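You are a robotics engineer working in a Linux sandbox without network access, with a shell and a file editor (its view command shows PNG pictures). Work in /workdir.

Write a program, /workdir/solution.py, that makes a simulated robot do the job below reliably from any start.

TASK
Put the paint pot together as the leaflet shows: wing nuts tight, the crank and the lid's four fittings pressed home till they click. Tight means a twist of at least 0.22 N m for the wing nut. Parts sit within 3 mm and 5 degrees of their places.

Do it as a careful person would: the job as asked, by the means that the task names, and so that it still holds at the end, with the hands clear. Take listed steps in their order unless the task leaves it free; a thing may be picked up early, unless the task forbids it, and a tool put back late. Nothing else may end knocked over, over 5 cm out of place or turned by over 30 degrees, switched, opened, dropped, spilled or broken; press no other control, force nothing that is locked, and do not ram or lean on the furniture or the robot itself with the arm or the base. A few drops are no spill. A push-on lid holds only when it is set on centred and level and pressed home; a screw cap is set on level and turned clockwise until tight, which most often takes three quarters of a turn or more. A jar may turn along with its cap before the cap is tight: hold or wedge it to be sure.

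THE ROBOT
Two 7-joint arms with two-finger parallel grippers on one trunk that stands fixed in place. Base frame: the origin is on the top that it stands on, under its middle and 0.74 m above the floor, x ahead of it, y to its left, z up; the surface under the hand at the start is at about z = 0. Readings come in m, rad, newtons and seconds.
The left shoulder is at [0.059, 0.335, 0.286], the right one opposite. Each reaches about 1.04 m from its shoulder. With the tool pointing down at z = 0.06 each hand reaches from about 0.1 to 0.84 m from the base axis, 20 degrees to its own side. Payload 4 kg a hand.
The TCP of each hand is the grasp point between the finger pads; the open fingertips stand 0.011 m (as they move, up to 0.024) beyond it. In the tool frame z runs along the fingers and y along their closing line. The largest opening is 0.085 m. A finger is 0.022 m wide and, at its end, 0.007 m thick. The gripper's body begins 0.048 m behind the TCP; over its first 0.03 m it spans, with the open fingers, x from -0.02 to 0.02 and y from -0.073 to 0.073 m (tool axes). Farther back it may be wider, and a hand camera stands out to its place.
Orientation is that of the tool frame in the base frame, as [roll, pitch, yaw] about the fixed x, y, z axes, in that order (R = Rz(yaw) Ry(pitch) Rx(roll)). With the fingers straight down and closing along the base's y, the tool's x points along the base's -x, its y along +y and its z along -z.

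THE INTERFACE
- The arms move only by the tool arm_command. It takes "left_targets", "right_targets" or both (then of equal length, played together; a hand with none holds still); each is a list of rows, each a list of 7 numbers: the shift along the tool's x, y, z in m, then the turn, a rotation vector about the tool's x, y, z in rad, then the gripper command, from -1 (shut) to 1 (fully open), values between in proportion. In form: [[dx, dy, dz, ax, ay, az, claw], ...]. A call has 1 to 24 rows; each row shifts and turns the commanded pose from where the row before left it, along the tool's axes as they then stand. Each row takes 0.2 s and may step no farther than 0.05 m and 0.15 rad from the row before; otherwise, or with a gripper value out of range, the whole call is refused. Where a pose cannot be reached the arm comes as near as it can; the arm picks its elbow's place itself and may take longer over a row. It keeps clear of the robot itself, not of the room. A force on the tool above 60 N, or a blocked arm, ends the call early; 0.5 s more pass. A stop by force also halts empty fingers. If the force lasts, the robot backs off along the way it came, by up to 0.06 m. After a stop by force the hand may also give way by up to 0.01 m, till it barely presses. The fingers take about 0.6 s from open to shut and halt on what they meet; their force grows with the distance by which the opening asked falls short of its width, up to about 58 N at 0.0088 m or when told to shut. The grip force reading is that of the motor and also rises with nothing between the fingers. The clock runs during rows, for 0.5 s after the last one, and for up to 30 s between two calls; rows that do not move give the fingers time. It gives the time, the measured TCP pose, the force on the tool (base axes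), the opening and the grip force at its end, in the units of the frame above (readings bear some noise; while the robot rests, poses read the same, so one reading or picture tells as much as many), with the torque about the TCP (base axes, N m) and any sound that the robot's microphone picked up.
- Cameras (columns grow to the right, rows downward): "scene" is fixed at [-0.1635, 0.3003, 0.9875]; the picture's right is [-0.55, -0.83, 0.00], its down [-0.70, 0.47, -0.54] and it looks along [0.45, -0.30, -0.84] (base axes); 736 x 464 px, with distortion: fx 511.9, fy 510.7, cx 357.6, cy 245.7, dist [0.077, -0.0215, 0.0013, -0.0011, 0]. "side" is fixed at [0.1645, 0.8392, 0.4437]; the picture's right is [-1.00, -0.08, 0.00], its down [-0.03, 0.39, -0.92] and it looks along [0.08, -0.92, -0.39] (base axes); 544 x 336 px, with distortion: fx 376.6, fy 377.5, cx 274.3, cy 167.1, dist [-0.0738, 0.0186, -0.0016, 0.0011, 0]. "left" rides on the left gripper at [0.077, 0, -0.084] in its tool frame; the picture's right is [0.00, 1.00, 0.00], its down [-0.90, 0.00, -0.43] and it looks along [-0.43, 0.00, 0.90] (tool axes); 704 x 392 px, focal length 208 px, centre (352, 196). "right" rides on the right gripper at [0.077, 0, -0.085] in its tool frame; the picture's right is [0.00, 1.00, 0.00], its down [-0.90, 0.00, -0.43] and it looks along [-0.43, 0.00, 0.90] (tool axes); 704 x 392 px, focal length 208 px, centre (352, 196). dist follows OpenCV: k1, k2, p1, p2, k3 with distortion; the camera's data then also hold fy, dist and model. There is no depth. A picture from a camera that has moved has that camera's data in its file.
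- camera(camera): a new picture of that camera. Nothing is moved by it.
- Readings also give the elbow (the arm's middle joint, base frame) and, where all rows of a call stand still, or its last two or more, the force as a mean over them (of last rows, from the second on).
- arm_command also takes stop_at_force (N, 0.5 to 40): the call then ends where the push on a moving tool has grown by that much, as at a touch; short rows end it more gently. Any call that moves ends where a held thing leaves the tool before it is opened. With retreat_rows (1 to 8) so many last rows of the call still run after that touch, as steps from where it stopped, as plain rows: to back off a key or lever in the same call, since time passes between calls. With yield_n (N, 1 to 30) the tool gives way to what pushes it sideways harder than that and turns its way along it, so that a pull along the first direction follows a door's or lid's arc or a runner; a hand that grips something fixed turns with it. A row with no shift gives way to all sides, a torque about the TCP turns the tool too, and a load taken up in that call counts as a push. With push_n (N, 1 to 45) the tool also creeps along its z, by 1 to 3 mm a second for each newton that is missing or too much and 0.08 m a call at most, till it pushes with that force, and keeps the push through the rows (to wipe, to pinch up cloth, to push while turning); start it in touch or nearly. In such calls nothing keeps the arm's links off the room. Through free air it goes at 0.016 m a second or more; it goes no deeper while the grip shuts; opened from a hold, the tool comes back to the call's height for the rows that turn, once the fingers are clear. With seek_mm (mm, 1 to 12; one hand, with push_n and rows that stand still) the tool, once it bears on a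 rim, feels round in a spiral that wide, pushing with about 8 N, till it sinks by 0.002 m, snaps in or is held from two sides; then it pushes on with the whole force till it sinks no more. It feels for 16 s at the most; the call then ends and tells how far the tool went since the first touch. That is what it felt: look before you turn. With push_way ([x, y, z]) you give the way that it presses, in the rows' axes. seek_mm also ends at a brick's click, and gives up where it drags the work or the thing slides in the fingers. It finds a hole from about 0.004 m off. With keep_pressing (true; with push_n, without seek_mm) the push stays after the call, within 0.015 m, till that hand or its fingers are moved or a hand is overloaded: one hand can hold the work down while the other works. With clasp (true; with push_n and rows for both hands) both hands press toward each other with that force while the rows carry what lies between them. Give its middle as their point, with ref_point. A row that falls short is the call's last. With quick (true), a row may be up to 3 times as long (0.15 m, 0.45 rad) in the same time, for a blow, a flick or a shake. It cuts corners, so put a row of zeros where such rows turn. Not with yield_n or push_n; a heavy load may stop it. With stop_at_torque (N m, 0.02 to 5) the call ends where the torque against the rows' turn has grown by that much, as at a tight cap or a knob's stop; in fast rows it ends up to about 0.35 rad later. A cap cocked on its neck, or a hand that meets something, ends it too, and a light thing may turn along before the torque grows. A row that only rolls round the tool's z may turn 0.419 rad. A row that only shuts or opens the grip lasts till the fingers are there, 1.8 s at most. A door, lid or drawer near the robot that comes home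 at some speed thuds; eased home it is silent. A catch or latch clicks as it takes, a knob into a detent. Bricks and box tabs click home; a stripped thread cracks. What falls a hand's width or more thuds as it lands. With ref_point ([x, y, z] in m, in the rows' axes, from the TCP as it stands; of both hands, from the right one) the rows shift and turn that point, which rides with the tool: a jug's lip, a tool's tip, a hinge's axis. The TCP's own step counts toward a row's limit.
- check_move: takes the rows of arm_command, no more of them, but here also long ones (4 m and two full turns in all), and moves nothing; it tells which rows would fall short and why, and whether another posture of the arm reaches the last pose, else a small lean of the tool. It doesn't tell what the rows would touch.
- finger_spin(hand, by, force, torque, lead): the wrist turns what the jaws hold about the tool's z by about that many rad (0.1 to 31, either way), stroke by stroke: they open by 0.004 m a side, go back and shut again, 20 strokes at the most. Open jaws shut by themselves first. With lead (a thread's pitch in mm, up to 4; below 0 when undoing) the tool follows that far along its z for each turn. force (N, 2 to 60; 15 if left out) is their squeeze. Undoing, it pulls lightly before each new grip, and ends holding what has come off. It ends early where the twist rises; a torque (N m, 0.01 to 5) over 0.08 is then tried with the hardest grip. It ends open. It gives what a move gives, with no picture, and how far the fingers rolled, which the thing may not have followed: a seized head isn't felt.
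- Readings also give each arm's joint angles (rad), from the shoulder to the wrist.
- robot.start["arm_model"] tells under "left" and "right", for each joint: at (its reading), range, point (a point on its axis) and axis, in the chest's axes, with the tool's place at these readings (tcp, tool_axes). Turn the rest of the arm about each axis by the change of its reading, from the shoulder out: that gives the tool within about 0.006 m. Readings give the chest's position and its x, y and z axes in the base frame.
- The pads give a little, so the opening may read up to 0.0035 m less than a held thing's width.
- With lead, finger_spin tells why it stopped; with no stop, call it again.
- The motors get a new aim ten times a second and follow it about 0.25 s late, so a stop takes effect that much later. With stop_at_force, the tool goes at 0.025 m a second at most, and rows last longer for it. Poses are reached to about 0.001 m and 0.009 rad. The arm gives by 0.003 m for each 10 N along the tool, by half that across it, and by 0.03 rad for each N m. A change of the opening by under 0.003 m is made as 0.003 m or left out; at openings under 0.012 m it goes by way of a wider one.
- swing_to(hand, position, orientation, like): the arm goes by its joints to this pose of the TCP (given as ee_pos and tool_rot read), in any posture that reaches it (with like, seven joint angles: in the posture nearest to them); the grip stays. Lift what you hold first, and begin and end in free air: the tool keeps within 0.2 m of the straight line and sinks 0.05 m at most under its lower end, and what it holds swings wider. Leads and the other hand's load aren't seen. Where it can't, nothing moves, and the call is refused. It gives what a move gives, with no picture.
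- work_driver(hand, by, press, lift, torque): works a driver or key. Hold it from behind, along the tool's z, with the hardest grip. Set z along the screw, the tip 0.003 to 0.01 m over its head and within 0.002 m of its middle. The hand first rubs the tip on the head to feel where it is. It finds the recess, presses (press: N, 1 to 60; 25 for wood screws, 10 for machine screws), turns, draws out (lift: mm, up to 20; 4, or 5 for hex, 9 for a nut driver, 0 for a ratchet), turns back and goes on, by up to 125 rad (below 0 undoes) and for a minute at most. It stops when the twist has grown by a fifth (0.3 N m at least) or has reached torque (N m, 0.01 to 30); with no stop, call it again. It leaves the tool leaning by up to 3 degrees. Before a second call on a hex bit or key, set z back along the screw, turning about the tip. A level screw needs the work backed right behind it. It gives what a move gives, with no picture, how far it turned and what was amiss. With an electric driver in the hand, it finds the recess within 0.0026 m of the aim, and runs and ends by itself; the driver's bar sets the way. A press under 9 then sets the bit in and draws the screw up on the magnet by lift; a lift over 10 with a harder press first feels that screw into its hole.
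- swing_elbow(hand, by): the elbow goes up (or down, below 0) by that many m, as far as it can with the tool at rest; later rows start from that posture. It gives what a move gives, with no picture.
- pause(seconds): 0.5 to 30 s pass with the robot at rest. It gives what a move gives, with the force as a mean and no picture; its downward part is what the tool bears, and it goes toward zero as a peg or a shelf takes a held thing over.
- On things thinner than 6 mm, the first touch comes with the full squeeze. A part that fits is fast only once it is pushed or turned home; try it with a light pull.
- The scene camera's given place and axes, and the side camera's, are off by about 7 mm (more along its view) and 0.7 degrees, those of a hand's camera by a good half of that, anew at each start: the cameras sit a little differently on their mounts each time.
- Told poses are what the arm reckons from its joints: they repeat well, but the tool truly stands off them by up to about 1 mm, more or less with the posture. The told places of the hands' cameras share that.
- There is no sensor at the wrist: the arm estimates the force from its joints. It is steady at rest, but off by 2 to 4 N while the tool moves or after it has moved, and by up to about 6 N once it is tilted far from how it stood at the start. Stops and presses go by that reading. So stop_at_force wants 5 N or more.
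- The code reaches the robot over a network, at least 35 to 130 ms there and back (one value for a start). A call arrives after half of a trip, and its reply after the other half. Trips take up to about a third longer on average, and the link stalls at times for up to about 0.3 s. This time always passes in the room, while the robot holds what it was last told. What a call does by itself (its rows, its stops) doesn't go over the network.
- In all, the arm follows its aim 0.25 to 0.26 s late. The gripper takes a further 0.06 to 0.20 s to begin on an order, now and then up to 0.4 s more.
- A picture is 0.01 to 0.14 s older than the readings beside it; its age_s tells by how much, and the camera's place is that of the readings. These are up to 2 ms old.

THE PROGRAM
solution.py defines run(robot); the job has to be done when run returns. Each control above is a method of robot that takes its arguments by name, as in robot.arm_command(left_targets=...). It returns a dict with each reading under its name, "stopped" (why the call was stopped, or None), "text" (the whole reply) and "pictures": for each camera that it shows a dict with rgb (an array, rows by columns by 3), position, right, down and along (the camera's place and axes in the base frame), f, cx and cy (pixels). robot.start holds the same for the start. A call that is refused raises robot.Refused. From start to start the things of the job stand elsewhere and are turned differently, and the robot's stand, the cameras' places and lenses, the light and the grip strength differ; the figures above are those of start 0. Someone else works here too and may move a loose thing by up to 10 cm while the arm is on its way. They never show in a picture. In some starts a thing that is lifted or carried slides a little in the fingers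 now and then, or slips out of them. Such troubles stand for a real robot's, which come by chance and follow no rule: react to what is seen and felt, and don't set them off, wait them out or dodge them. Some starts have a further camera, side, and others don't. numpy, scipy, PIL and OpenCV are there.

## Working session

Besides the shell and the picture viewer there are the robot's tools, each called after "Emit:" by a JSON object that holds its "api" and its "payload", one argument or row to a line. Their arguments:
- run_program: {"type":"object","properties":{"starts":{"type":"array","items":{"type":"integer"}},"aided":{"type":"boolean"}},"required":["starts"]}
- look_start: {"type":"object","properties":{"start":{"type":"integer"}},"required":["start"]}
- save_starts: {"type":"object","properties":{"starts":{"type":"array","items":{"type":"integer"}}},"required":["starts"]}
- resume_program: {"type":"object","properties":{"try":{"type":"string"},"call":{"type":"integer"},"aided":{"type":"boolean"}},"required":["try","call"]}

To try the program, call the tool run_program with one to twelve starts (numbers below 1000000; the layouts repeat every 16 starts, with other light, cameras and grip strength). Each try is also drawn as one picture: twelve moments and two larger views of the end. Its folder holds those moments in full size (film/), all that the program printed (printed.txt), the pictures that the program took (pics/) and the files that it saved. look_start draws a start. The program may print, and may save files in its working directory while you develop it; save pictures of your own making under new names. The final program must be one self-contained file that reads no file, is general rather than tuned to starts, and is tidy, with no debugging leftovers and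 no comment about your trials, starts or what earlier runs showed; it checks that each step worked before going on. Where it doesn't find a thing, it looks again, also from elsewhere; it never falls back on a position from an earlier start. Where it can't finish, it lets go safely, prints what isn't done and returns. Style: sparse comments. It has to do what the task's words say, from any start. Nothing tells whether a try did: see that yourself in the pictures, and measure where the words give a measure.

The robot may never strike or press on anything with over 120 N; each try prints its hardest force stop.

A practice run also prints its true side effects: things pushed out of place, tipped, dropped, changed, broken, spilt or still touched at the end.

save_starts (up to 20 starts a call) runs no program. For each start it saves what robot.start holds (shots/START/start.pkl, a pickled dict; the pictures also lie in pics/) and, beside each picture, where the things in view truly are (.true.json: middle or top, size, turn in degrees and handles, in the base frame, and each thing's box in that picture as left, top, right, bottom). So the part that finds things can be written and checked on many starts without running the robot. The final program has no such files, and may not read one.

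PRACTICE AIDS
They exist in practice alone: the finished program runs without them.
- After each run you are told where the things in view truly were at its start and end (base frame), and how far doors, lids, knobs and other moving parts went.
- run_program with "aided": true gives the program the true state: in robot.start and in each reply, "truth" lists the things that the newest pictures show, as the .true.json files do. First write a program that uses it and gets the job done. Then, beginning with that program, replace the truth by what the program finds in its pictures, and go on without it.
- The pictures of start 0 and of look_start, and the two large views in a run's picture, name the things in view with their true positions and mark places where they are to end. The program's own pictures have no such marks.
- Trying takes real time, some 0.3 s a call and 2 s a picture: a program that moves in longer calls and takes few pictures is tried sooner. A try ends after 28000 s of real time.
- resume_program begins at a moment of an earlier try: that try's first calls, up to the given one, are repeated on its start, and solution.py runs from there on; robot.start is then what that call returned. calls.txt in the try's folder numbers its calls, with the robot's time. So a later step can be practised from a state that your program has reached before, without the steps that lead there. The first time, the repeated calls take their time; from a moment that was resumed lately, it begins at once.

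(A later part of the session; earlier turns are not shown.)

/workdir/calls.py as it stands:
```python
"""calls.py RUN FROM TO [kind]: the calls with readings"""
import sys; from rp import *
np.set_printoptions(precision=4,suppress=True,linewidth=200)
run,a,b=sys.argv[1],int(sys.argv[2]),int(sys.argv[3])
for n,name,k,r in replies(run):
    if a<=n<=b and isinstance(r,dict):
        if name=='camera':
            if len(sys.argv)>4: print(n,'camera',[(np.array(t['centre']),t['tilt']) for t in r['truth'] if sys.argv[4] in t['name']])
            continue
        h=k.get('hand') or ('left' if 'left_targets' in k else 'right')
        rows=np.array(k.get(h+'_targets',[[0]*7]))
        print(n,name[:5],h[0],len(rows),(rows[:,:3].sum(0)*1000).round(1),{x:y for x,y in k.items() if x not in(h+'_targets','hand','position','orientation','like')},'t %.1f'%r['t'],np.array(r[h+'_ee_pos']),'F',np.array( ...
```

Emit:
{"api": "run_program", "payload": {
  "starts": [32,33,34,35,37,38,39,41,43,44,46,47],
  "aided": true
}}

```text
start 32: the program ran to its end; ended at 1467 s after 800 calls; force stops 0; side effects: pot nut2 is still touched; picture: runs/029_start32/film.png
truly, at the start (base frame, m): pot liner middle [0.455, -0.345, 0.061], turned -90.0 degrees; paint stirrer middle [0.161, -0.068, 0.077], turned -130.0 degrees; lid gasket middle [0.3, -0.475, 0.025], turned -90.0 degrees; pot lid middle [0.43, 0.085, 0.04], turned -90.0 degrees; nylon washer middle [0.245, 0.005, 0.023], turned -90.0 degrees; nylon washer middle [0.245, 0.06, 0.023], turned -90.0 degrees; nylon washer middle [0.245, 0.115, 0.023], turned -90.0 degrees; wing nut middle [0.292, -0.316, 0.02], turned -177.0 degrees; wing nut middle [0.161, -0.249, 0.008], turned -161.0 degrees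; wing nut middle [0.168, 0.13, 0.008], turned -146.0 degrees; pressure gauge middle [0.183, 0.186, 0.02], turned -109.0 degrees; relief valve middle [0.227, 0.278, 0.02], turned 128.0 degrees; air coupler middle [0.365, 0.355, 0.009], turned 57.0 degrees; pickup tube middle [0.455, -0.485, 0.072], turned -90.0 degrees; stirrer crank middle [0.485, 0.308, 0.021], turned 110.0 degrees; paint pot middle [0.37, -0.145, 0.078], turned -90.0 degrees
truly, at the end (base frame, m): pot liner middle [0.363, -0.147, 0.069], turned -83.0 degrees; paint stirrer middle [0.363, -0.147, 0.101], turned -127.0 degrees; lid gasket middle [0.364, -0.147, 0.115], turned -84.0 degrees; pot lid middle [0.364, -0.147, 0.136], turned -82.0 degrees; nylon washer middle [0.398, -0.079, 0.126], turned -122.0 degrees; nylon washer middle [0.415, -0.202, 0.126], turned -41.0 degrees; nylon washer middle [0.288, -0.157, 0.126], turned -144.0 degrees; wing nut middle [0.29, -0.316, 0.02], turned -177.0 degrees; wing nut middle [0.295, -0.146, 0.182], turned -149.0 degrees; wing nut middle [0.288, -0.157, 0.146], turned -3.0 degrees; pressure gauge middle [0.183, 0.186, 0.02], turned -109.0 degrees; relief valve middle [0.225, 0.276, 0.02], turned -156.0 degrees; air coupler middle [0.365, 0.355, 0.009], turned 57.0 degrees; pickup tube middle [0.455, -0.485, 0.072], turned -90.0 degrees; stirrer crank middle [0.485, 0.308, 0.021], turned 110.0 degrees; paint pot middle [0.364, -0.147, 0.078], turned -82.0 degrees
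112 stirrer: the stirrer slipped out of the fingers
272 lid: the lid slipped out of the fingers
478 nut 1: the nut 1 has twisted in the fingers
481 the nut 1 slipped out of the fingers
529 nut 1: the pot isn't where it was
538 nut 1: the pot isn't where it was
steps done 7 t 1466.7 cpu 204

start 33: the program ran to its end; ended at 2068 s after 947 calls; force stops 0; side effects: none; picture: runs/029_start33/film.png
truly, at the start (base frame, m): pot liner middle [0.472, -0.363, 0.061], turned 71.0 degrees; paint stirrer middle [0.495, -0.576, 0.089], turned 143.0 degrees; lid gasket middle [0.3, -0.475, 0.025], turned -90.0 degrees; pot lid middle [0.43, 0.085, 0.04], turned -90.0 degrees; nylon washer middle [0.245, 0.005, 0.023], turned -90.0 degrees; nylon washer middle [0.245, 0.06, 0.023], turned -90.0 degrees; nylon washer middle [0.245, 0.115, 0.023], turned -90.0 degrees; wing nut middle [0.232, -0.181, 0.02], turned -147.0 degrees; wing nut middle [0.231, 0.299, 0.02], turned -67.0 degrees; wing nut middle [0.183, 0.187, 0.008], turned -56.0 degrees; pressure gauge middle [0.423, 0.301, 0.032], turned -148.0 degrees; relief valve middle [0.425, 0.202, 0.02], turned -45.0 degrees; air coupler middle [0.327, 0.29, 0.021], turned 150.0 degrees; pickup tube middle [0.455, -0.485, 0.072], turned -90.0 degrees; stirrer crank middle [0.294, 0.24, 0.021], turned 103.0 degrees; paint pot middle [0.37, -0.145, 0.078], turned -90.0 degrees
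truly, at the end (base frame, m): pot liner middle [0.371, -0.145, 0.069], turned 74.0 degrees; paint stirrer middle [0.37, -0.145, 0.101], turned -111.0 degrees; lid gasket middle [0.37, -0.146, 0.115], turned -82.0 degrees; pot lid middle [0.37, -0.144, 0.136], turned -90.0 degrees; nylon washer middle [0.294, -0.145, 0.126], turned -85.0 degrees; nylon washer middle [0.414, -0.207, 0.126], turned -45.0 degrees; nylon washer middle [0.413, -0.083, 0.126], turned -156.0 degrees; wing nut middle [0.414, -0.208, 0.138], turned -70.0 degrees; wing nut middle [0.414, -0.083, 0.138], turned 33.0 degrees; wing nut middle [0.294, -0.145, 0.138], turned -44.0 degrees; pressure gauge middle [0.423, 0.301, 0.032], turned -148.0 degrees; relief valve middle [0.394, 0.148, 0.02], turned -82.0 degrees; air coupler middle [0.347, -0.184, 0.144], turned -175.0 degrees; pickup tube middle [0.369, -0.1, 0.104], turned -84.0 degrees; stirrer crank middle [0.294, 0.239, 0.021], turned 103.0 degrees
347 nut 1: the nut 1 slipped out of the fingers
838 the coupler didn't click
892 the coupler didn't click
946 the coupler didn't click
946 Gave up: the coupler didn't click. Not done: coupler, valve, gauge, crank.
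steps done 12 t 2068.1 cpu 175

start 34: the program ran to its end; ended at 2020 s after 925 calls; force stops 0; side effects: none; picture: runs/029_start34/film.png
truly, at the start (base frame, m): pot liner middle [0.4, -0.223, 0.061], turned -173.0 degrees; paint stirrer middle [0.232, -0.175, 0.089], turned -78.0 degrees; lid gasket middle [0.3, -0.375, 0.025], turned -90.0 degrees; pot lid middle [0.43, 0.185, 0.04], turned -90.0 degrees; nylon washer middle [0.245, 0.105, 0.023], turned -90.0 degrees; nylon washer middle [0.245, 0.16, 0.023], turned -90.0 degrees; nylon washer middle [0.245, 0.215, 0.023], turned -90.0 degrees; wing nut middle [0.17, -0.073, 0.008], turned 102.0 degrees; wing nut middle [0.236, -0.06, 0.02], turned -168.0 degrees; wing nut middle [0.266, 0.258, 0.02], turned -92.0 degrees; pressure gauge middle [0.245, 0.416, 0.032], turned 112.0 degrees; relief valve middle [0.492, 0.408, 0.02], turned 12.0 degrees; air coupler middle [0.281, 0.083, 0.021], turned 135.0 degrees; pickup tube middle [0.455, -0.385, 0.072], turned -90.0 degrees; stirrer crank middle [0.208, 0.262, 0.019], turned 35.0 degrees; paint pot middle [0.37, -0.045, 0.078], turned -90.0 degrees
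truly, at the end (base frame, m): pot liner middle [0.372, -0.046, 0.069], turned -146.0 degrees; paint stirrer middle [0.371, -0.046, 0.101], turned -100.0 degrees; lid gasket middle [0.371, -0.045, 0.115], turned 18.0 degrees; pot lid middle [0.371, -0.046, 0.136], turned -90.0 degrees; nylon washer middle [0.295, -0.046, 0.126], turned -131.0 degrees; nylon washer middle [0.414, -0.108, 0.126], turned -159.0 degrees; nylon washer middle [0.414, 0.016, 0.126], turned -122.0 degrees; wing nut middle [0.294, -0.045, 0.138], turned -30.0 degrees; wing nut middle [0.414, -0.108, 0.138], turned -162.0 degrees; wing nut middle [0.414, 0.017, 0.138], turned 41.0 degrees; pressure gauge middle [0.417, -0.046, 0.142], turned -90.0 degrees; relief valve middle [0.335, -0.022, 0.141], turned 119.0 degrees; air coupler middle [0.348, -0.086, 0.143], turned -171.0 degrees; pickup tube middle [0.369, -0.002, 0.104], turned 7.0 degrees; stirrer crank middle [0.371, -0.063, 0.188], turned -90.0 degrees
steps done 16 t 2020.1 cpu 195

start 35: the program ran to its end; ended at 2269 s after 1033 calls; force stops 0; side effects: none; picture: runs/029_start35/film.png
truly, at the start (base frame, m): pot liner middle [0.351, -0.322, 0.061], turned -5.0 degrees; paint stirrer middle [0.161, -0.118, 0.089], turned 73.0 degrees; lid gasket middle [0.25, -0.475, 0.025], turned -90.0 degrees; pot lid middle [0.38, 0.085, 0.04], turned -90.0 degrees; nylon washer middle [0.195, 0.005, 0.023], turned -90.0 degrees; nylon washer middle [0.195, 0.06, 0.023], turned -90.0 degrees; nylon washer middle [0.195, 0.115, 0.023], turned -90.0 degrees; wing nut middle [0.133, -0.227, 0.007], turned -121.0 degrees; wing nut middle [0.295, 0.316, 0.02], turned -19.0 degrees; wing nut middle [0.11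, -0.039, 0.008], turned -29.0 degrees; pressure gauge middle [0.195, 0.246, 0.032], turned -66.0 degrees; relief valve middle [0.266, 0.024, 0.02], turned -114.0 degrees; air coupler middle [0.41, 0.298, 0.021], turned -168.0 degrees; pickup tube middle [0.405, -0.485, 0.072], turned -90.0 degrees; stirrer crank middle [0.449, 0.21, 0.021], turned -149.0 degrees; paint pot middle [0.32, -0.145, 0.078], turned -90.0 degrees
truly, at the end (base frame, m): pot liner middle [0.32, -0.144, 0.069], turned 4.0 degrees; paint stirrer middle [0.32, -0.145, 0.101], turned 127.0 degrees; lid gasket middle [0.32, -0.145, 0.115], turned 18.0 degrees; pot lid middle [0.32, -0.144, 0.136], turned -90.0 degrees; nylon washer middle [0.243, -0.145, 0.126], turned -80.0 degrees; nylon washer middle [0.363, -0.083, 0.126], turned -112.0 degrees; nylon washer middle [0.364, -0.207, 0.126], turned -96.0 degrees; wing nut middle [0.364, -0.083, 0.138], turned 175.0 degrees; wing nut middle [0.363, -0.207, 0.138], turned -177.0 degrees; wing nut middle [0.244, -0.145, 0.138], turned 6.0 degrees; pressure gauge middle [0.366, -0.144, 0.142], turned -90.0 degrees; relief valve middle [0.284, -0.12, 0.141], turned 104.0 degrees; air coupler middle [0.297, -0.184, 0.143], turned 9.0 degrees; pickup tube middle [0.318, -0.1, 0.104], turned -79.0 degrees; stirrer crank middle [0.32, -0.162, 0.188], turned -90.0 degrees
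430 nut 2: no free way for the left arm
steps done 16 t 2268.7 cpu 217

start 37: the program ran to its end; ended at 2160 s after 1012 calls; force stops 0; side effects: none; picture: runs/029_start37/film.png
truly, at the start (base frame, m): pot liner middle [0.405, -0.345, 0.061], turned -90.0 degrees; paint stirrer middle [0.226, -0.348, 0.089], turned -151.0 degrees; lid gasket middle [0.25, -0.475, 0.025], turned -90.0 degrees; pot lid middle [0.38, 0.085, 0.04], turned -90.0 degrees; nylon washer middle [0.195, 0.005, 0.023], turned -90.0 degrees; nylon washer middle [0.195, 0.06, 0.023], turned -90.0 degrees; nylon washer middle [0.195, 0.115, 0.023], turned -90.0 degrees; wing nut middle [0.2, 0.155, 0.02], turned -178.0 degrees; wing nut middle [0.226, 0.316, 0.02], turned -74.0 degrees; wing nut middle [0.183, -0.137, 0.02], turned 171.0 degrees; pressure gauge middle [0.168, 0.24, 0.032], turned 75.0 degrees; relief valve middle [0.339, 0.324, 0.02], turned -159.0 degrees; air coupler middle [0.268, 0.267, 0.021], turned 79.0 degrees; pickup tube middle [0.405, -0.485, 0.072], turned -90.0 degrees; stirrer crank middle [0.409, 0.318, 0.021], turned -46.0 degrees; paint pot middle [0.32, -0.145, 0.078], turned -90.0 degrees
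truly, at the end (base frame, m): pot liner middle [0.32, -0.145, 0.069], turned -154.0 degrees; paint stirrer middle [0.32, -0.147, 0.101], turned -120.0 degrees; lid gasket middle [0.321, -0.145, 0.115], turned -72.0 degrees; pot lid middle [0.321, -0.146, 0.136], turned -90.0 degrees; nylon washer middle [0.365, -0.208, 0.126], turned -27.0 degrees; nylon washer middle [0.364, -0.084, 0.126], turned -174.0 degrees; nylon washer middle [0.244, -0.146, 0.126], turned -110.0 degrees; wing nut middle [0.244, -0.146, 0.138], turned -57.0 degrees; wing nut middle [0.364, -0.208, 0.138], turned -162.0 degrees; wing nut middle [0.364, -0.083, 0.138], turned -2.0 degrees; pressure gauge middle [0.367, -0.146, 0.142], turned -89.0 degrees; relief valve middle [0.285, -0.122, 0.141], turned 163.0 degrees; air coupler middle [0.298, -0.186, 0.143], turned 106.0 degrees; pickup tube middle [0.319, -0.102, 0.104], turned -75.0 degrees; stirrer crank middle [0.321, -0.164, 0.188], turned -90.0 degrees
794 the coupler didn't click
steps done 16 t 2160.3 cpu 192

start 38: the program ran to its end; ended at 2366 s after 1147 calls; force stops 0; side effects: none; picture: runs/029_start38/film.png
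truly, at the start (base frame, m): pot liner middle [0.381, -0.266, 0.061], turned 100.0 degrees; paint stirrer middle [0.219, -0.094, 0.089], turned 94.0 degrees; lid gasket middle [0.3, -0.425, 0.025], turned -90.0 degrees; pot lid middle [0.43, 0.135, 0.04], turned -90.0 degrees; nylon washer middle [0.245, 0.055, 0.023], turned -90.0 degrees; nylon washer middle [0.245, 0.11, 0.023], turned -90.0 degrees; nylon washer middle [0.245, 0.165, 0.023], turned -90.0 degrees; wing nut middle [0.289, 0.35, 0.02], turned 41.0 degrees; wing nut middle [0.388, 0.332, 0.02], turned 25.0 degrees; wing nut middle [0.304, 0.285, 0.02], turned -160.0 degrees; pressure gauge middle [0.146, 0.108, 0.02], turned 67.0 degrees; relief valve middle [0.445, 0.261, 0.02], turned 70.0 degrees; air coupler middle [0.484, 0.379, 0.021], turned 147.0 degrees; pickup tube middle [0.455, -0.435, 0.072], turned -90.0 degrees; stirrer crank middle [0.233, 0.228, 0.021], turned -38.0 degrees; paint pot middle [0.37, -0.095, 0.078], turned -90.0 degrees
truly, at the end (base frame, m): pot liner middle [0.37, -0.094, 0.069], turned 98.0 degrees; paint stirrer middle [0.37, -0.096, 0.101], turned 95.0 degrees; lid gasket middle [0.37, -0.095, 0.115], turned -76.0 degrees; pot lid middle [0.37, -0.095, 0.136], turned -89.0 degrees; nylon washer middle [0.412, -0.033, 0.126], turned -43.0 degrees; nylon washer middle [0.294, -0.096, 0.126], turned -122.0 degrees; nylon washer middle [0.414, -0.156, 0.126], turned -121.0 degrees; wing nut middle [0.294, -0.096, 0.138], turned 81.0 degrees; wing nut middle [0.414, -0.157, 0.138], turned 167.0 degrees; wing nut middle [0.413, -0.032, 0.138], turned -39.0 degrees; pressure gauge middle [0.416, -0.094, 0.142], turned -87.0 degrees; relief valve middle [0.333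, -0.071, 0.141], turned -153.0 degrees; air coupler middle [0.348, -0.135, 0.143], turned 170.0 degrees; pickup tube middle [0.367, -0.051, 0.104], turned -77.0 degrees; stirrer crank middle [0.37, -0.113, 0.188], turned -88.0 degrees
495 nut 2: the nut 2 slipped out of the fingers
588 nut 3: the fingers missed the nut 3
607 nut 3: the nut 3 slipped out of the fingers
1025 the gauge isn't seen well
1045 the gauge isn't seen well
steps done 16 t 2365.7 cpu 239

start 39: the program ran to its end; ended at 2507 s after 1014 calls; force stops 0; side effects: none; picture: runs/029_start39/film.png
truly, at the start (base frame, m): pot liner middle [0.209, -0.2, 0.061], turned 2.0 degrees; paint stirrer middle [0.221, -0.075, 0.089], turned -134.0 degrees; lid gasket middle [0.3, -0.375, 0.025], turned -90.0 degrees; pot lid middle [0.43, 0.185, 0.04], turned -90.0 degrees; nylon washer middle [0.245, 0.105, 0.023], turned -90.0 degrees; nylon washer middle [0.245, 0.16, 0.023], turned -90.0 degrees; nylon washer middle [0.245, 0.215, 0.023], turned -90.0 degrees; wing nut middle [0.236, 0.369, 0.02], turned 88.0 degrees; wing nut middle [0.151, 0.036, 0.008], turned 50.0 degrees; wing nut middle [0.298, 0.145, 0.02], turned -77.0 degrees; pressure gauge middle [0.431, 0.432, 0.032], turned 5.0 degrees; relief valve middle [0.158, 0.292, 0.008], turned 78.0 degrees; air coupler middle [0.302, 0.238, 0.021], turned -162.0 degrees; pickup tube middle [0.455, -0.385, 0.072], turned -90.0 degrees; stirrer crank middle [0.155, 0.227, 0.009], turned 142.0 degrees; paint pot middle [0.37, -0.045, 0.078], turned -90.0 degrees
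truly, at the end (base frame, m): pot liner middle [0.37, -0.045, 0.069], turned 20.0 degrees; paint stirrer middle [0.37, -0.044, 0.101], turned -164.0 degrees; lid gasket middle [0.37, -0.044, 0.115], turned 33.0 degrees; pot lid middle [0.37, -0.045, 0.136], turned -89.0 degrees; nylon washer middle [0.414, 0.017, 0.126], turned -112.0 degrees; nylon washer middle [0.295, -0.046, 0.126], turned -117.0 degrees; nylon washer middle [0.414, -0.107, 0.126], turned -97.0 degrees; wing nut middle [0.414, 0.017, 0.138], turned -58.0 degrees; wing nut middle [0.294, -0.045, 0.138], turned -57.0 degrees; wing nut middle [0.414, -0.107, 0.138], turned -163.0 degrees; pressure gauge middle [0.431, 0.432, 0.032], turned 5.0 degrees; relief valve middle [0.109, 0.368, 0.008], turned -169.0 degrees; air coupler middle [0.348, -0.085, 0.143], turned -17.0 degrees; pickup tube middle [0.368, -0.001, 0.104], turned -31.0 degrees; stirrer crank middle [0.155, 0.227, 0.009], turned 142.0 degrees
141 gasket: no view of the place
746 valve: no grasp reaches the valve
786 valve: no grasp reaches the valve
832 valve: no grasp reaches the valve
839 valve: no grasp reaches the valve
845 valve: no grasp reaches the valve
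steps done 13 t 2506.8 cpu 458

start 41: the program ran to its end; ended at 2381 s after 1038 calls; force stops 0; side effects: none; picture: runs/029_start41/film.png
truly, at the start (base frame, m): pot liner middle [0.376, -0.267, 0.061], turned -13.0 degrees; paint stirrer middle [0.037, -0.143, 0.017], turned 85.0 degrees; lid gasket middle [0.25, -0.425, 0.025], turned -90.0 degrees; pot lid middle [0.38, 0.135, 0.04], turned -90.0 degrees; nylon washer middle [0.195, 0.055, 0.023], turned -90.0 degrees; nylon washer middle [0.195, 0.11, 0.023], turned -90.0 degrees; nylon washer middle [0.195, 0.165, 0.023], turned -90.0 degrees; wing nut middle [0.144, 0.041, 0.011], turned 120.0 degrees; wing nut middle [0.238, 0.215, 0.02], turned -174.0 degrees; wing nut middle [0.1, 0.128, 0.008], turned 140.0 degrees; pressure gauge middle [0.188, 0.335, 0.032], turned 161.0 degrees; relief valve middle [0.259, 0.089, 0.02], turned 180.0 degrees; air coupler middle [0.181, 0.252, 0.021], turned -150.0 degrees; pickup tube middle [0.405, -0.435, 0.072], turned -90.0 degrees; stirrer crank middle [0.36, 0.394, 0.015], turned -61.0 degrees; paint pot middle [0.32, -0.095, 0.078], turned -90.0 degrees
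truly, at the end (base frame, m): pot liner middle [0.323, -0.093, 0.069], turned -29.0 degrees; lid gasket middle [0.323, -0.093, 0.115], turned 31.0 degrees; pot lid middle [0.323, -0.094, 0.136], turned -91.0 degrees; nylon washer middle [0.248, -0.093, 0.126], turned -44.0 degrees; nylon washer middle [0.366, -0.156, 0.126], turned -141.0 degrees; nylon washer middle [0.367, -0.031, 0.126], turned -140.0 degrees; wing nut middle [0.367, -0.155, 0.138], turned 17.0 degrees; wing nut middle [0.367, -0.031, 0.138], turned -61.0 degrees; wing nut middle [0.247, -0.093, 0.138], turned -5.0 degrees; pressure gauge middle [0.369, -0.094, 0.142], turned -89.0 degrees; relief valve middle [0.287, -0.069, 0.141], turned 145.0 degrees; air coupler middle [0.3, -0.133, 0.143], turned -21.0 degrees; pickup tube middle [0.322, -0.05, 0.104], turned -68.0 degrees; stirrer crank middle [0.323, -0.11, 0.188], turned -90.0 degrees
130 stirrer: no free way for the left arm
138 stirrer: the stirrer sat badly in the fingers
steps done 16 t 2381.3 cpu 258

start 43: the program ran to its end; ended at 2268 s after 1053 calls; force stops 0; side effects: none; picture: runs/029_start43/film.png
truly, at the start (base frame, m): pot liner middle [0.466, -0.36, 0.061], turned -54.0 degrees; paint stirrer middle [0.247, -0.327, 0.089], turned -155.0 degrees; lid gasket middle [0.3, -0.475, 0.025], turned -90.0 degrees; pot lid middle [0.43, 0.085, 0.04], turned -90.0 degrees; nylon washer middle [0.245, 0.005, 0.023], turned -90.0 degrees; nylon washer middle [0.245, 0.06, 0.023], turned -90.0 degrees; nylon washer middle [0.245, 0.115, 0.023], turned -90.0 degrees; wing nut middle [0.224, -0.12, 0.02], turned 26.0 degrees; wing nut middle [0.162, -0.195, 0.008], turned 157.0 degrees; wing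 nut middle [0.436, 0.326, 0.02], turned -88.0 degrees; pressure gauge middle [0.235, 0.181, 0.032], turned 100.0 degrees; relief valve middle [0.219, 0.228, 0.02], turned -125.0 degrees; air coupler middle [0.289, 0.196, 0.021], turned 78.0 degrees; pickup tube middle [0.455, -0.485, 0.072], turned -90.0 degrees; stirrer crank middle [0.301, 0.008, 0.021], turned -74.0 degrees; paint pot middle [0.37, -0.145, 0.078], turned -90.0 degrees
truly, at the end (base frame, m): pot liner middle [0.371, -0.145, 0.069], turned -45.0 degrees; paint stirrer middle [0.371, -0.146, 0.101], turned -94.0 degrees; lid gasket middle [0.37, -0.145, 0.115], turned -80.0 degrees; pot lid middle [0.37, -0.145, 0.136], turned -89.0 degrees; nylon washer middle [0.414, -0.208, 0.126], turned -75.0 degrees; nylon washer middle [0.413, -0.083, 0.126], turned -115.0 degrees; nylon washer middle [0.294, -0.146, 0.126], turned -177.0 degrees; wing nut middle [0.414, -0.207, 0.138], turned 170.0 degrees; wing nut middle [0.413, -0.083, 0.138], turned -148.0 degrees; wing nut middle [0.294, -0.146, 0.138], turned 128.0 degrees; pressure gauge middle [0.416, -0.144, 0.142], turned -90.0 degrees; relief valve middle [0.333, -0.121, 0.141], turned -154.0 degrees; air coupler middle [0.348, -0.186, 0.143], turned -78.0 degrees; pickup tube middle [0.368, -0.101, 0.104], turned -16.0 degrees; stirrer crank middle [0.371, -0.163, 0.188], turned -90.0 degrees
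346 nut 1: the nut 1 slipped out of the fingers
381 nut 1: the nut 1 slipped out of the fingers
steps done 16 t 2267.7 cpu 193

start 44: the program ran to its end; ended at 2098 s after 999 calls; force stops 0; side effects: none; picture: runs/029_start44/film.png
truly, at the start (base frame, m): pot liner middle [0.459, -0.279, 0.061], turned 146.0 degrees; paint stirrer middle [0.17, -0.225, 0.077], turned 84.0 degrees; lid gasket middle [0.3, -0.375, 0.025], turned -90.0 degrees; pot lid middle [0.43, 0.185, 0.04], turned -90.0 degrees; nylon washer middle [0.245, 0.105, 0.023], turned -90.0 degrees; nylon washer middle [0.245, 0.16, 0.023], turned -90.0 degrees; nylon washer middle [0.245, 0.215, 0.023], turned -90.0 degrees; wing nut middle [0.17, 0.081, 0.008], turned 171.0 degrees; wing nut middle [0.182, 0.138, 0.008], turned -159.0 degrees; wing nut middle [0.183, 0.247, 0.008], turned -65.0 degrees; pressure gauge middle [0.479, 0.4, 0.032], turned -51.0 degrees; relief valve middle [0.311, 0.42, 0.02], turned -147.0 degrees; air coupler middle [0.275, 0.262, 0.021], turned -122.0 degrees; pickup tube middle [0.455, -0.385, 0.072], turned -90.0 degrees; stirrer crank middle [0.376, 0.389, 0.021], turned -22.0 degrees; paint pot middle [0.37, -0.045, 0.078], turned -90.0 degrees
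truly, at the end (base frame, m): pot liner middle [0.37, -0.046, 0.069], turned -170.0 degrees; paint stirrer middle [0.371, -0.045, 0.101], turned 31.0 degrees; lid gasket middle [0.37, -0.045, 0.115], turned -73.0 degrees; pot lid middle [0.37, -0.045, 0.136], turned -91.0 degrees; nylon washer middle [0.414, 0.017, 0.126], turned -142.0 degrees; nylon washer middle [0.412, -0.108, 0.126], turned -89.0 degrees; nylon washer middle [0.295, -0.044, 0.126], turned -142.0 degrees; wing nut middle [0.414, 0.016, 0.138], turned 63.0 degrees; wing nut middle [0.294, -0.044, 0.138], turned 43.0 degrees; wing nut middle [0.413, -0.108, 0.138], turned -162.0 degrees; pressure gauge middle [0.416, -0.046, 0.142], turned -91.0 degrees; relief valve middle [0.334, -0.02, 0.141], turned -156.0 degrees; air coupler middle [0.346, -0.085, 0.143], turned -23.0 degrees; pickup tube middle [0.369, -0.001, 0.104], turned -65.0 degrees; stirrer crank middle [0.37, -0.062, 0.188], turned -91.0 degrees
371 nut 1: the fingers missed the nut 1
519 nut 2: the fingers missed the nut 2
steps done 16 t 2097.8 cpu 202

start 46: the program ran to its end; ended at 2051 s after 912 calls; force stops 0; side effects: none; picture: runs/029_start46/film.png
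truly, at the start (base frame, m): pot liner middle [0.415, -0.315, 0.061], turned 109.0 degrees; paint stirrer middle [0.287, -0.277, 0.089], turned -172.0 degrees; lid gasket middle [0.25, -0.425, 0.025], turned -90.0 degrees; pot lid middle [0.38, 0.135, 0.04], turned -90.0 degrees; nylon washer middle [0.195, 0.055, 0.023], turned -90.0 degrees; nylon washer middle [0.195, 0.11, 0.023], turned -90.0 degrees; nylon washer middle [0.195, 0.165, 0.023], turned -90.0 degrees; wing nut middle [0.101, -0.051, 0.008], turned 104.0 degrees; wing nut middle [0.166, 0.345, 0.02], turned -56.0 degrees; wing nut middle [0.198, -0.077, 0.02], turned -79.0 degrees; pressure gauge middle [0.425, 0.404, 0.014], turned 9.0 degrees; relief valve middle [0.184, 0.289, 0.02], turned -107.0 degrees; air coupler middle [0.413, 0.325, 0.021], turned -114.0 degrees; pickup tube middle [0.405, -0.435, 0.072], turned -90.0 degrees; stirrer crank middle [0.358, 0.334, 0.021], turned -152.0 degrees; paint pot middle [0.32, -0.095, 0.078], turned -90.0 degrees
truly, at the end (base frame, m): pot liner middle [0.321, -0.095, 0.069], turned 163.0 degrees; paint stirrer middle [0.321, -0.095, 0.101], turned -167.0 degrees; lid gasket middle [0.322, -0.095, 0.115], turned -75.0 degrees; pot lid middle [0.321, -0.095, 0.136], turned -91.0 degrees; nylon washer middle [0.363, -0.158, 0.126], turned -114.0 degrees; nylon washer middle [0.364, -0.034, 0.126], turned -81.0 degrees; nylon washer middle [0.244, -0.094, 0.126], turned -139.0 degrees; wing nut middle [0.258, -0.108, 0.131], turned -143.0 degrees; wing nut middle [0.244, -0.095, 0.14], turned -31.0 degrees; wing nut middle [0.364, -0.033, 0.14], turned -17.0 degrees; pressure gauge middle [0.425, 0.404, 0.014], turned 9.0 degrees; relief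 valve middle [0.185, 0.288, 0.02], turned -106.0 degrees; air coupler middle [0.413, 0.325, 0.021], turned -114.0 degrees; pickup tube middle [0.405, -0.435, 0.072], turned -90.0 degrees; stirrer crank middle [0.358, 0.334, 0.021], turned -152.0 degrees
242 washer 1: the washer 1 has turned in the fingers
251 washer 1: the washer 1 sat badly in the fingers
397 nut 1: the nut 1 slipped out of the fingers
688 nut 3: the nut 3 wasn't found
791 nut 3: the nut 3 wasn't found
828 nut 3: the nut 3 isn't where it was
steps done 9 t 2051.2 cpu 444

start 47: the program ran to its end; ended at 1871 s after 881 calls; force stops 0; side effects: none; picture: runs/029_start47/film.png
truly, at the start (base frame, m): pot liner middle [0.42, -0.31, 0.061], turned 85.0 degrees; paint stirrer middle [0.223, -0.274, 0.089], turned 106.0 degrees; lid gasket middle [0.3, -0.475, 0.025], turned -90.0 degrees; pot lid middle [0.43, 0.085, 0.04], turned -90.0 degrees; nylon washer middle [0.245, 0.005, 0.023], turned -90.0 degrees; nylon washer middle [0.245, 0.06, 0.023], turned -90.0 degrees; nylon washer middle [0.245, 0.115, 0.023], turned -90.0 degrees; wing nut middle [0.257, -0.041, 0.02], turned -79.0 degrees; wing nut middle [0.184, 0.12, 0.009], turned 117.0 degrees; wing nut middle [0.414, 0.3, 0.02], turned -97.0 degrees; pressure gauge middle [0.125, 0.179, 0.02], turned 106.0 degrees; relief valve middle [0.283, 0.048, 0.02], turned 143.0 degrees; air coupler middle [0.471, 0.289, 0.021], turned -165.0 degrees; pickup tube middle [0.455, -0.485, 0.072], turned -90.0 degrees; stirrer crank middle [0.18, 0.036, 0.011], turned -48.0 degrees; paint pot middle [0.37, -0.145, 0.078], turned -90.0 degrees
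truly, at the end (base frame, m): pot liner middle [0.371, -0.145, 0.069], turned 22.0 degrees; paint stirrer middle [0.371, -0.146, 0.101], turned 158.0 degrees; lid gasket middle [0.372, -0.146, 0.115], turned -91.0 degrees; pot lid middle [0.371, -0.146, 0.136], turned -89.0 degrees; nylon washer middle [0.294, -0.147, 0.126], turned -45.0 degrees; nylon washer middle [0.415, -0.207, 0.126], turned -46.0 degrees; nylon washer middle [0.414, -0.084, 0.126], turned -152.0 degrees; wing nut middle [0.415, -0.208, 0.138], turned -37.0 degrees; wing nut middle [0.414, -0.083, 0.138], turned -161.0 degrees; wing nut middle [0.295, -0.146, 0.138], turned 60.0 degrees; pressure gauge middle [0.125, 0.179, 0.02], turned 106.0 degrees; relief valve middle [0.283, 0.049, 0.02], turned 142.0 degrees; air coupler middle [0.348, -0.186, 0.144], turned -30.0 degrees; pickup tube middle [0.369, -0.102, 0.104], turned -45.0 degrees; stirrer crank middle [0.179, 0.036, 0.011], turned -49.0 degrees
772 the coupler didn't click
826 the coupler didn't click
880 the coupler didn't click
880 Gave up: the coupler didn't click. Not done: coupler, valve, gauge, crank.
steps done 12 t 1871.2 cpu 159
```

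```bash
cd /workdir; cp -r src bak/src_ctx7b
for s in 33 47 37 34; do echo "-- $s"; grep -E "coupler" runs/029_start$s/log.txt | grep -E "lowered|sits|holds|press|ends|held" | sed -E 's/ +/ /g' | cut -c1-150 | head -18; done
```

```text
-- 33
 730 1804 154 holds coupler aside 468.2 high -100.1 lean 90.0
 742 1844 168 lowered coupler above 5.0 [1.4 0.3 0.1] True
 753 1857 170 holds coupler aside 286.4 high -100.7 lean 89.8
 770 1895 173 held coupler [ 0.346 -0.184 0.188] 0.76 [[0.84, 0.7], [0.68, 0.73]] slid [-0.5 -0.3 2.3 -0. 0. 0. ] err [-0. -0.8 2. ] tilt 0/0
 774 1898 173 held coupler [ 0.346 -0.184 0.161] 0.75 [[0.84, 0.67], [0.65, 0.72]] slid [-0.1 -0.1 0.1 -0. 0. 0. ] err [ 0.1 -0.1 1.7] tilt 0/0
 776 1902 173 lowered coupler above 1.8 [0.5 2.2 2.8] True
 782 1906 174 sits coupler [ 0.347 -0.184 0.144] 0.83 err [-0.4 0.2 0.2] tilt 1/0
 782 1906 174 holds coupler aside 0.1 high 1.0 lean 1.4
 782 1906 174 == CHECK press_home coupler 0
 789 1920 174 press touch coupler above -0.0 [-0.8 0.3 2.8]
 800 1929 174 pressed coupler False 0.02 above -0.5 [-3.9 6.2 29.6]
 807 1936 174 press touch coupler above -0.0 [-1.3 1.4 1.8]
 818 1946 174 pressed coupler False 0.02 above -0.6 [-2.9 6. 29.9]
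 825 1953 174 press touch coupler above 0.1 [ 0.4 -1. 2.2]
 836 1962 174 pressed coupler False 0.02 above -0.7 [-2.9 5. 30.8]
 838 1964 174 == CHECK press_home coupler 1
 843 1970 174 press touch coupler above -0.0 [0.4 1.8 2.9]
 854 1979 174 pressed coupler False 0.02 above -0.6 [-4.2 6.9 30.3]
-- 47
 686 1675 155 holds coupler aside 490.2 high -100.9 lean 89.9
 704 1714 157 held coupler [ 0.348 -0.186 0.185] 0.72 [[0.82, 0.61], [0.65, 0.67]] slid [0.3 0.7 0.3 0. 0.1 0. ] err [-0. -1.4 -0.2] tilt 0/1
 708 1717 158 held coupler [ 0.347 -0.186 0.16 ] 0.71 [[0.66, 0.64], [0.65, 0.71]] slid [ 0.6 1. 0.5 -0. -0. 0. ] err [-1.1 -1.3 0.8] tilt 0/1
 710 1720 158 lowered coupler above 2.2 [0.1 1. 1.3] True
 716 1724 158 sits coupler [ 0.348 -0.186 0.143] 0.71 err [-0.3 -0.7 -1.4] tilt 1/0
 716 1724 158 holds coupler aside 0.3 high 0.1 lean 0.4
 716 1724 158 == CHECK press_home coupler 0
 723 1736 158 press touch coupler above 1.2 [-0.8 -1.9 0.3]
 734 1744 158 pressed coupler False 0.02 above 0.5 [-4.2 3.1 29.4]
 741 1751 158 press touch coupler above 1.1 [-0.1 0.2 2.9]
 752 1759 158 pressed coupler False 0.02 above 0.8 [-2.9 5.6 30.7]
 759 1766 158 press touch coupler above 1.4 [ 0.1 -1.7 3. ]
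 770 1774 159 pressed coupler False 0.02 above 0.5 [-2.4 5. 31.6]
 772 1776 159 == CHECK press_home coupler 1
 777 1781 159 press touch coupler above 1.5 [-0.1 -0.2 2.5]
 788 1790 159 pressed coupler False 0.02 above 0.7 [-3.8 4.3 31.2]
 795 1796 159 press touch coupler above 1.4 [0.5 0.1 2.8]
 806 1805 159 pressed coupler False 0.02 above 0.8 [-2.3 5.4 31.6]
-- 37
 703 1746 156 holds coupler aside 455.8 high -99.0 lean 89.9
 726 1789 159 held coupler [ 0.299 -0.185 0.186] 0.77 [[0.82, 0.64], [0.73, 0.61]] slid [ 0.3 -0.1 1.2 0.1 -0. -0. ] err [ 0.5 -0.1 0.5] tilt 0/0
 730 1793 159 held coupler [ 0.3 -0.186 0.159] 0.76 [[0.72, 0.62], [0.74, 0.6]] slid [ 0.9 0.3 -0.4 0.1 -0. 0. ] err [ 1.2 -0.7 0.1] tilt 0/1
 732 1796 159 lowered coupler above 2.0 [ 0.9 -1.2 1.7] True
 738 1800 160 sits coupler [ 0.299 -0.185 0.143] 0.74 err [ 0.8 0.7 -0.7] tilt 1/0
 738 1800 160 holds coupler aside 0.1 high 0.9 lean 0.6
 738 1800 160 == CHECK press_home coupler 0
 745 1811 160 press touch coupler above 0.5 [ 0.6 -0.2 0.8]
 756 1820 160 pressed coupler False 0.02 above -0.1 [-0.1 5.4 30.6]
 763 1827 160 press touch coupler above 0.5 [-0.8 -0.3 -0.8]
 774 1836 160 pressed coupler False 0.02 above -0.2 [-1. 5.4 30.4]
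 781 1843 160 press touch coupler above 0.5 [-0.1 0.2 0.2]
 792 1852 160 pressed coupler False 0.02 above -0.2 [-1. 5. 29.6]
 794 1854 160 == CHECK press_home coupler 1
 799 1858 160 press touch coupler above 0.5 [ 0.2 -0.6 1.2]
 810 1867 160 pressed coupler True 0.02 above -0.9 [-2.9 8.6 30. ]
-- 34
 662 1615 153 holds coupler aside 182.5 high -100.7 lean 89.9
 675 1657 164 lowered coupler above 4.7 [-1.9 0.8 1.6] True
 685 1668 166 holds coupler aside 284.0 high -100.8 lean 90.0
 703 1705 168 held coupler [ 0.35 -0.088 0.186] 0.74 [[0.75, 0.66], [0.73, 0.72]] slid [ 0. -0.4 1.5 0.1 -0.1 -0. ] err [-0.2 -0.6 0.2] tilt 0/0
 707 1708 169 held coupler [ 0.348 -0.087 0.159] 0.69 [[0.71, 0.65], [0.67, 0.73]] slid [ 0. -0.2 0.3 -0. -0. -0. ] err [-0.3 -1. 0.1] tilt 0/0
 709 1712 169 lowered coupler above 2.2 [-2.3 -3.7 0.3] True
 715 1716 169 sits coupler [ 0.349 -0.087 0.142] 0.75 err [ 1. -0.8 -1.9] tilt 0/0
 715 1716 169 holds coupler aside 0.6 high -0.6 lean 0.2
 715 1716 169 == CHECK press_home coupler 0
 723 1731 170 press touch coupler above 2.0 [-1.4 1.6 0.6]
 729 1736 170 pressed coupler True 0.01 above 0.8 [-4.8 -3.4 24.6]
```

```bash
cd /workdir; grep -h -E "pressed" runs/029_*/log.txt runs/028_*/log.txt | grep True | sed -E 's/ +/ /g; s/\[ /[/' | awk '{print $5, $NF}' | tr -d ']' | sort | awk '{a[$1]=a[$1]" "$2} END{for(k in a) print k, a[k]}'; python3 calls.py 029_start33 786 806 | cut -c1-140
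```

```text
gauge    14.8 14.9 21.6 27.2 29.6
coupler   20.1 22.9 24.6 27.7 28.3 29.2 29.4 30.2 30.2 30.9 31.1 36.1
tube  11.9 12.7 12.7 16.1 16.2 17.4 18.9 19.6 19.7 19.8 20.7 22.5 25.3 26.3 27.1 28.1
crank  20.8 24.6 25.3 28.3 30.7
valve  10.9 14.6 15.2 15.3 15.9 18.6 24.8 25.1 25.2 26.2 26.9
786 arm_c l 1 [0. 0. 0.] {} t 1915.9 [ 0.3464 -0.1839  0.2343] F [0.5 0.1 1.9] gap 0.0 
787 arm_c l 1 [-0.  0.  0.] {} t 1916.8 [ 0.3463 -0.1839  0.2343] F [0.4 0.  1.8] gap 0.0 
788 arm_c l 2 [ 0.  0. 39.] {} t 1917.8 [ 0.3463 -0.1842  0.1955] F [0.2 0.9 0.9] gap 0.0 
789 arm_c l 5 [-0. -0. 12.] {'stop_at_force': 7} t 1919.5 [ 0.3462 -0.1839  0.1894] F [-0.8  0.3  2.8] gap 0.0 stopped in row 5 (left hand):
790 arm_c l 1 [0. 0. 2.] {} t 1920.4 [ 0.3462 -0.1839  0.1894] F [-1.1  1.   5.1] gap 0.0 
791 arm_c l 1 [0. 0. 2.] {} t 1921.2 [ 0.3462 -0.184   0.1893] F [-1.5  1.6  7.9] gap 0.0 
792 arm_c l 1 [0. 0. 2.] {} t 1922.1 [ 0.3463 -0.1842  0.1893] F [-2.   2.6 10.9] gap 0.0 
793 arm_c l 1 [0. 0. 2.] {} t 1922.9 [ 0.3463 -0.1844  0.1893] F [-2.4  3.9 13.6] gap 0.0 
794 arm_c l 1 [0. 0. 2.] {} t 1923.7 [ 0.3463 -0.1841  0.1892] F [-2.6  4.2 16.2] gap 0.0 
795 arm_c l 1 [0. 0. 2.] {} t 1924.6 [ 0.3465 -0.1844  0.1892] F [-2.3  5.4 18.7] gap 0.0 
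796 arm_c l 1 [0. 0. 2.] {} t 1925.4 [ 0.3466 -0.1842  0.1892] F [-3.1  5.4 20.8] gap 0.0 
797 arm_c l 1 [0. 0. 2.] {} t 1926.3 [ 0.3463 -0.1851  0.1893] F [-3.4  5.2 22.7] gap 0.0 
798 arm_c l 1 [0. 0. 2.] {} t 1927.1 [ 0.3475 -0.1852  0.1889] F [-3.1  5.2 25.2] gap 0.0 
799 arm_c l 1 [0. 0. 2.] {} t 1928.0 [ 0.3475 -0.1853  0.189 ] F [-3.3  5.4 26.7] gap 0.0 
800 arm_c l 1 [0. 0. 2.] {} t 1928.8 [ 0.3477 -0.1855  0.1889] F [-3.9  6.2 29.6] gap 0.0 
801 arm_c l 2 [  0.   0. -42.] {} t 1929.8 [ 0.3464 -0.1835  0.2091] F [ 0.6 -0.1  0.4] gap 0.0 
802 arm_c l 1 [  0.3  -0.1 -25. ] {} t 1930.7 [ 0.3467 -0.1834  0.2337] F [ 0.8  0.8 -0.8] gap 0.0 
803 swing l 1 [0 0 0] {} t 1931.6 [ 0.3466 -0.1836  0.2339] F [ 0.7  0.9 -0.5] gap 0.0 
804 arm_c l 1 [0. 0. 0.] {} t 1932.4 [ 0.3466 -0.1836  0.2338] F [ 0.7  0.8 -0.6] gap 0.0 
805 arm_c l 1 [-0.  0.  0.] {} t 1933.2 [ 0.3466 -0.1836  0.2338] F [ 0.6  0.7 -0.5] gap 0.0 
806 arm_c l 2 [ 0.  0. 39.] {} t 1934.4 [ 0.3462 -0.1832  0.195 ] F [-1.  -0.4  0.7] gap 0.0 
```

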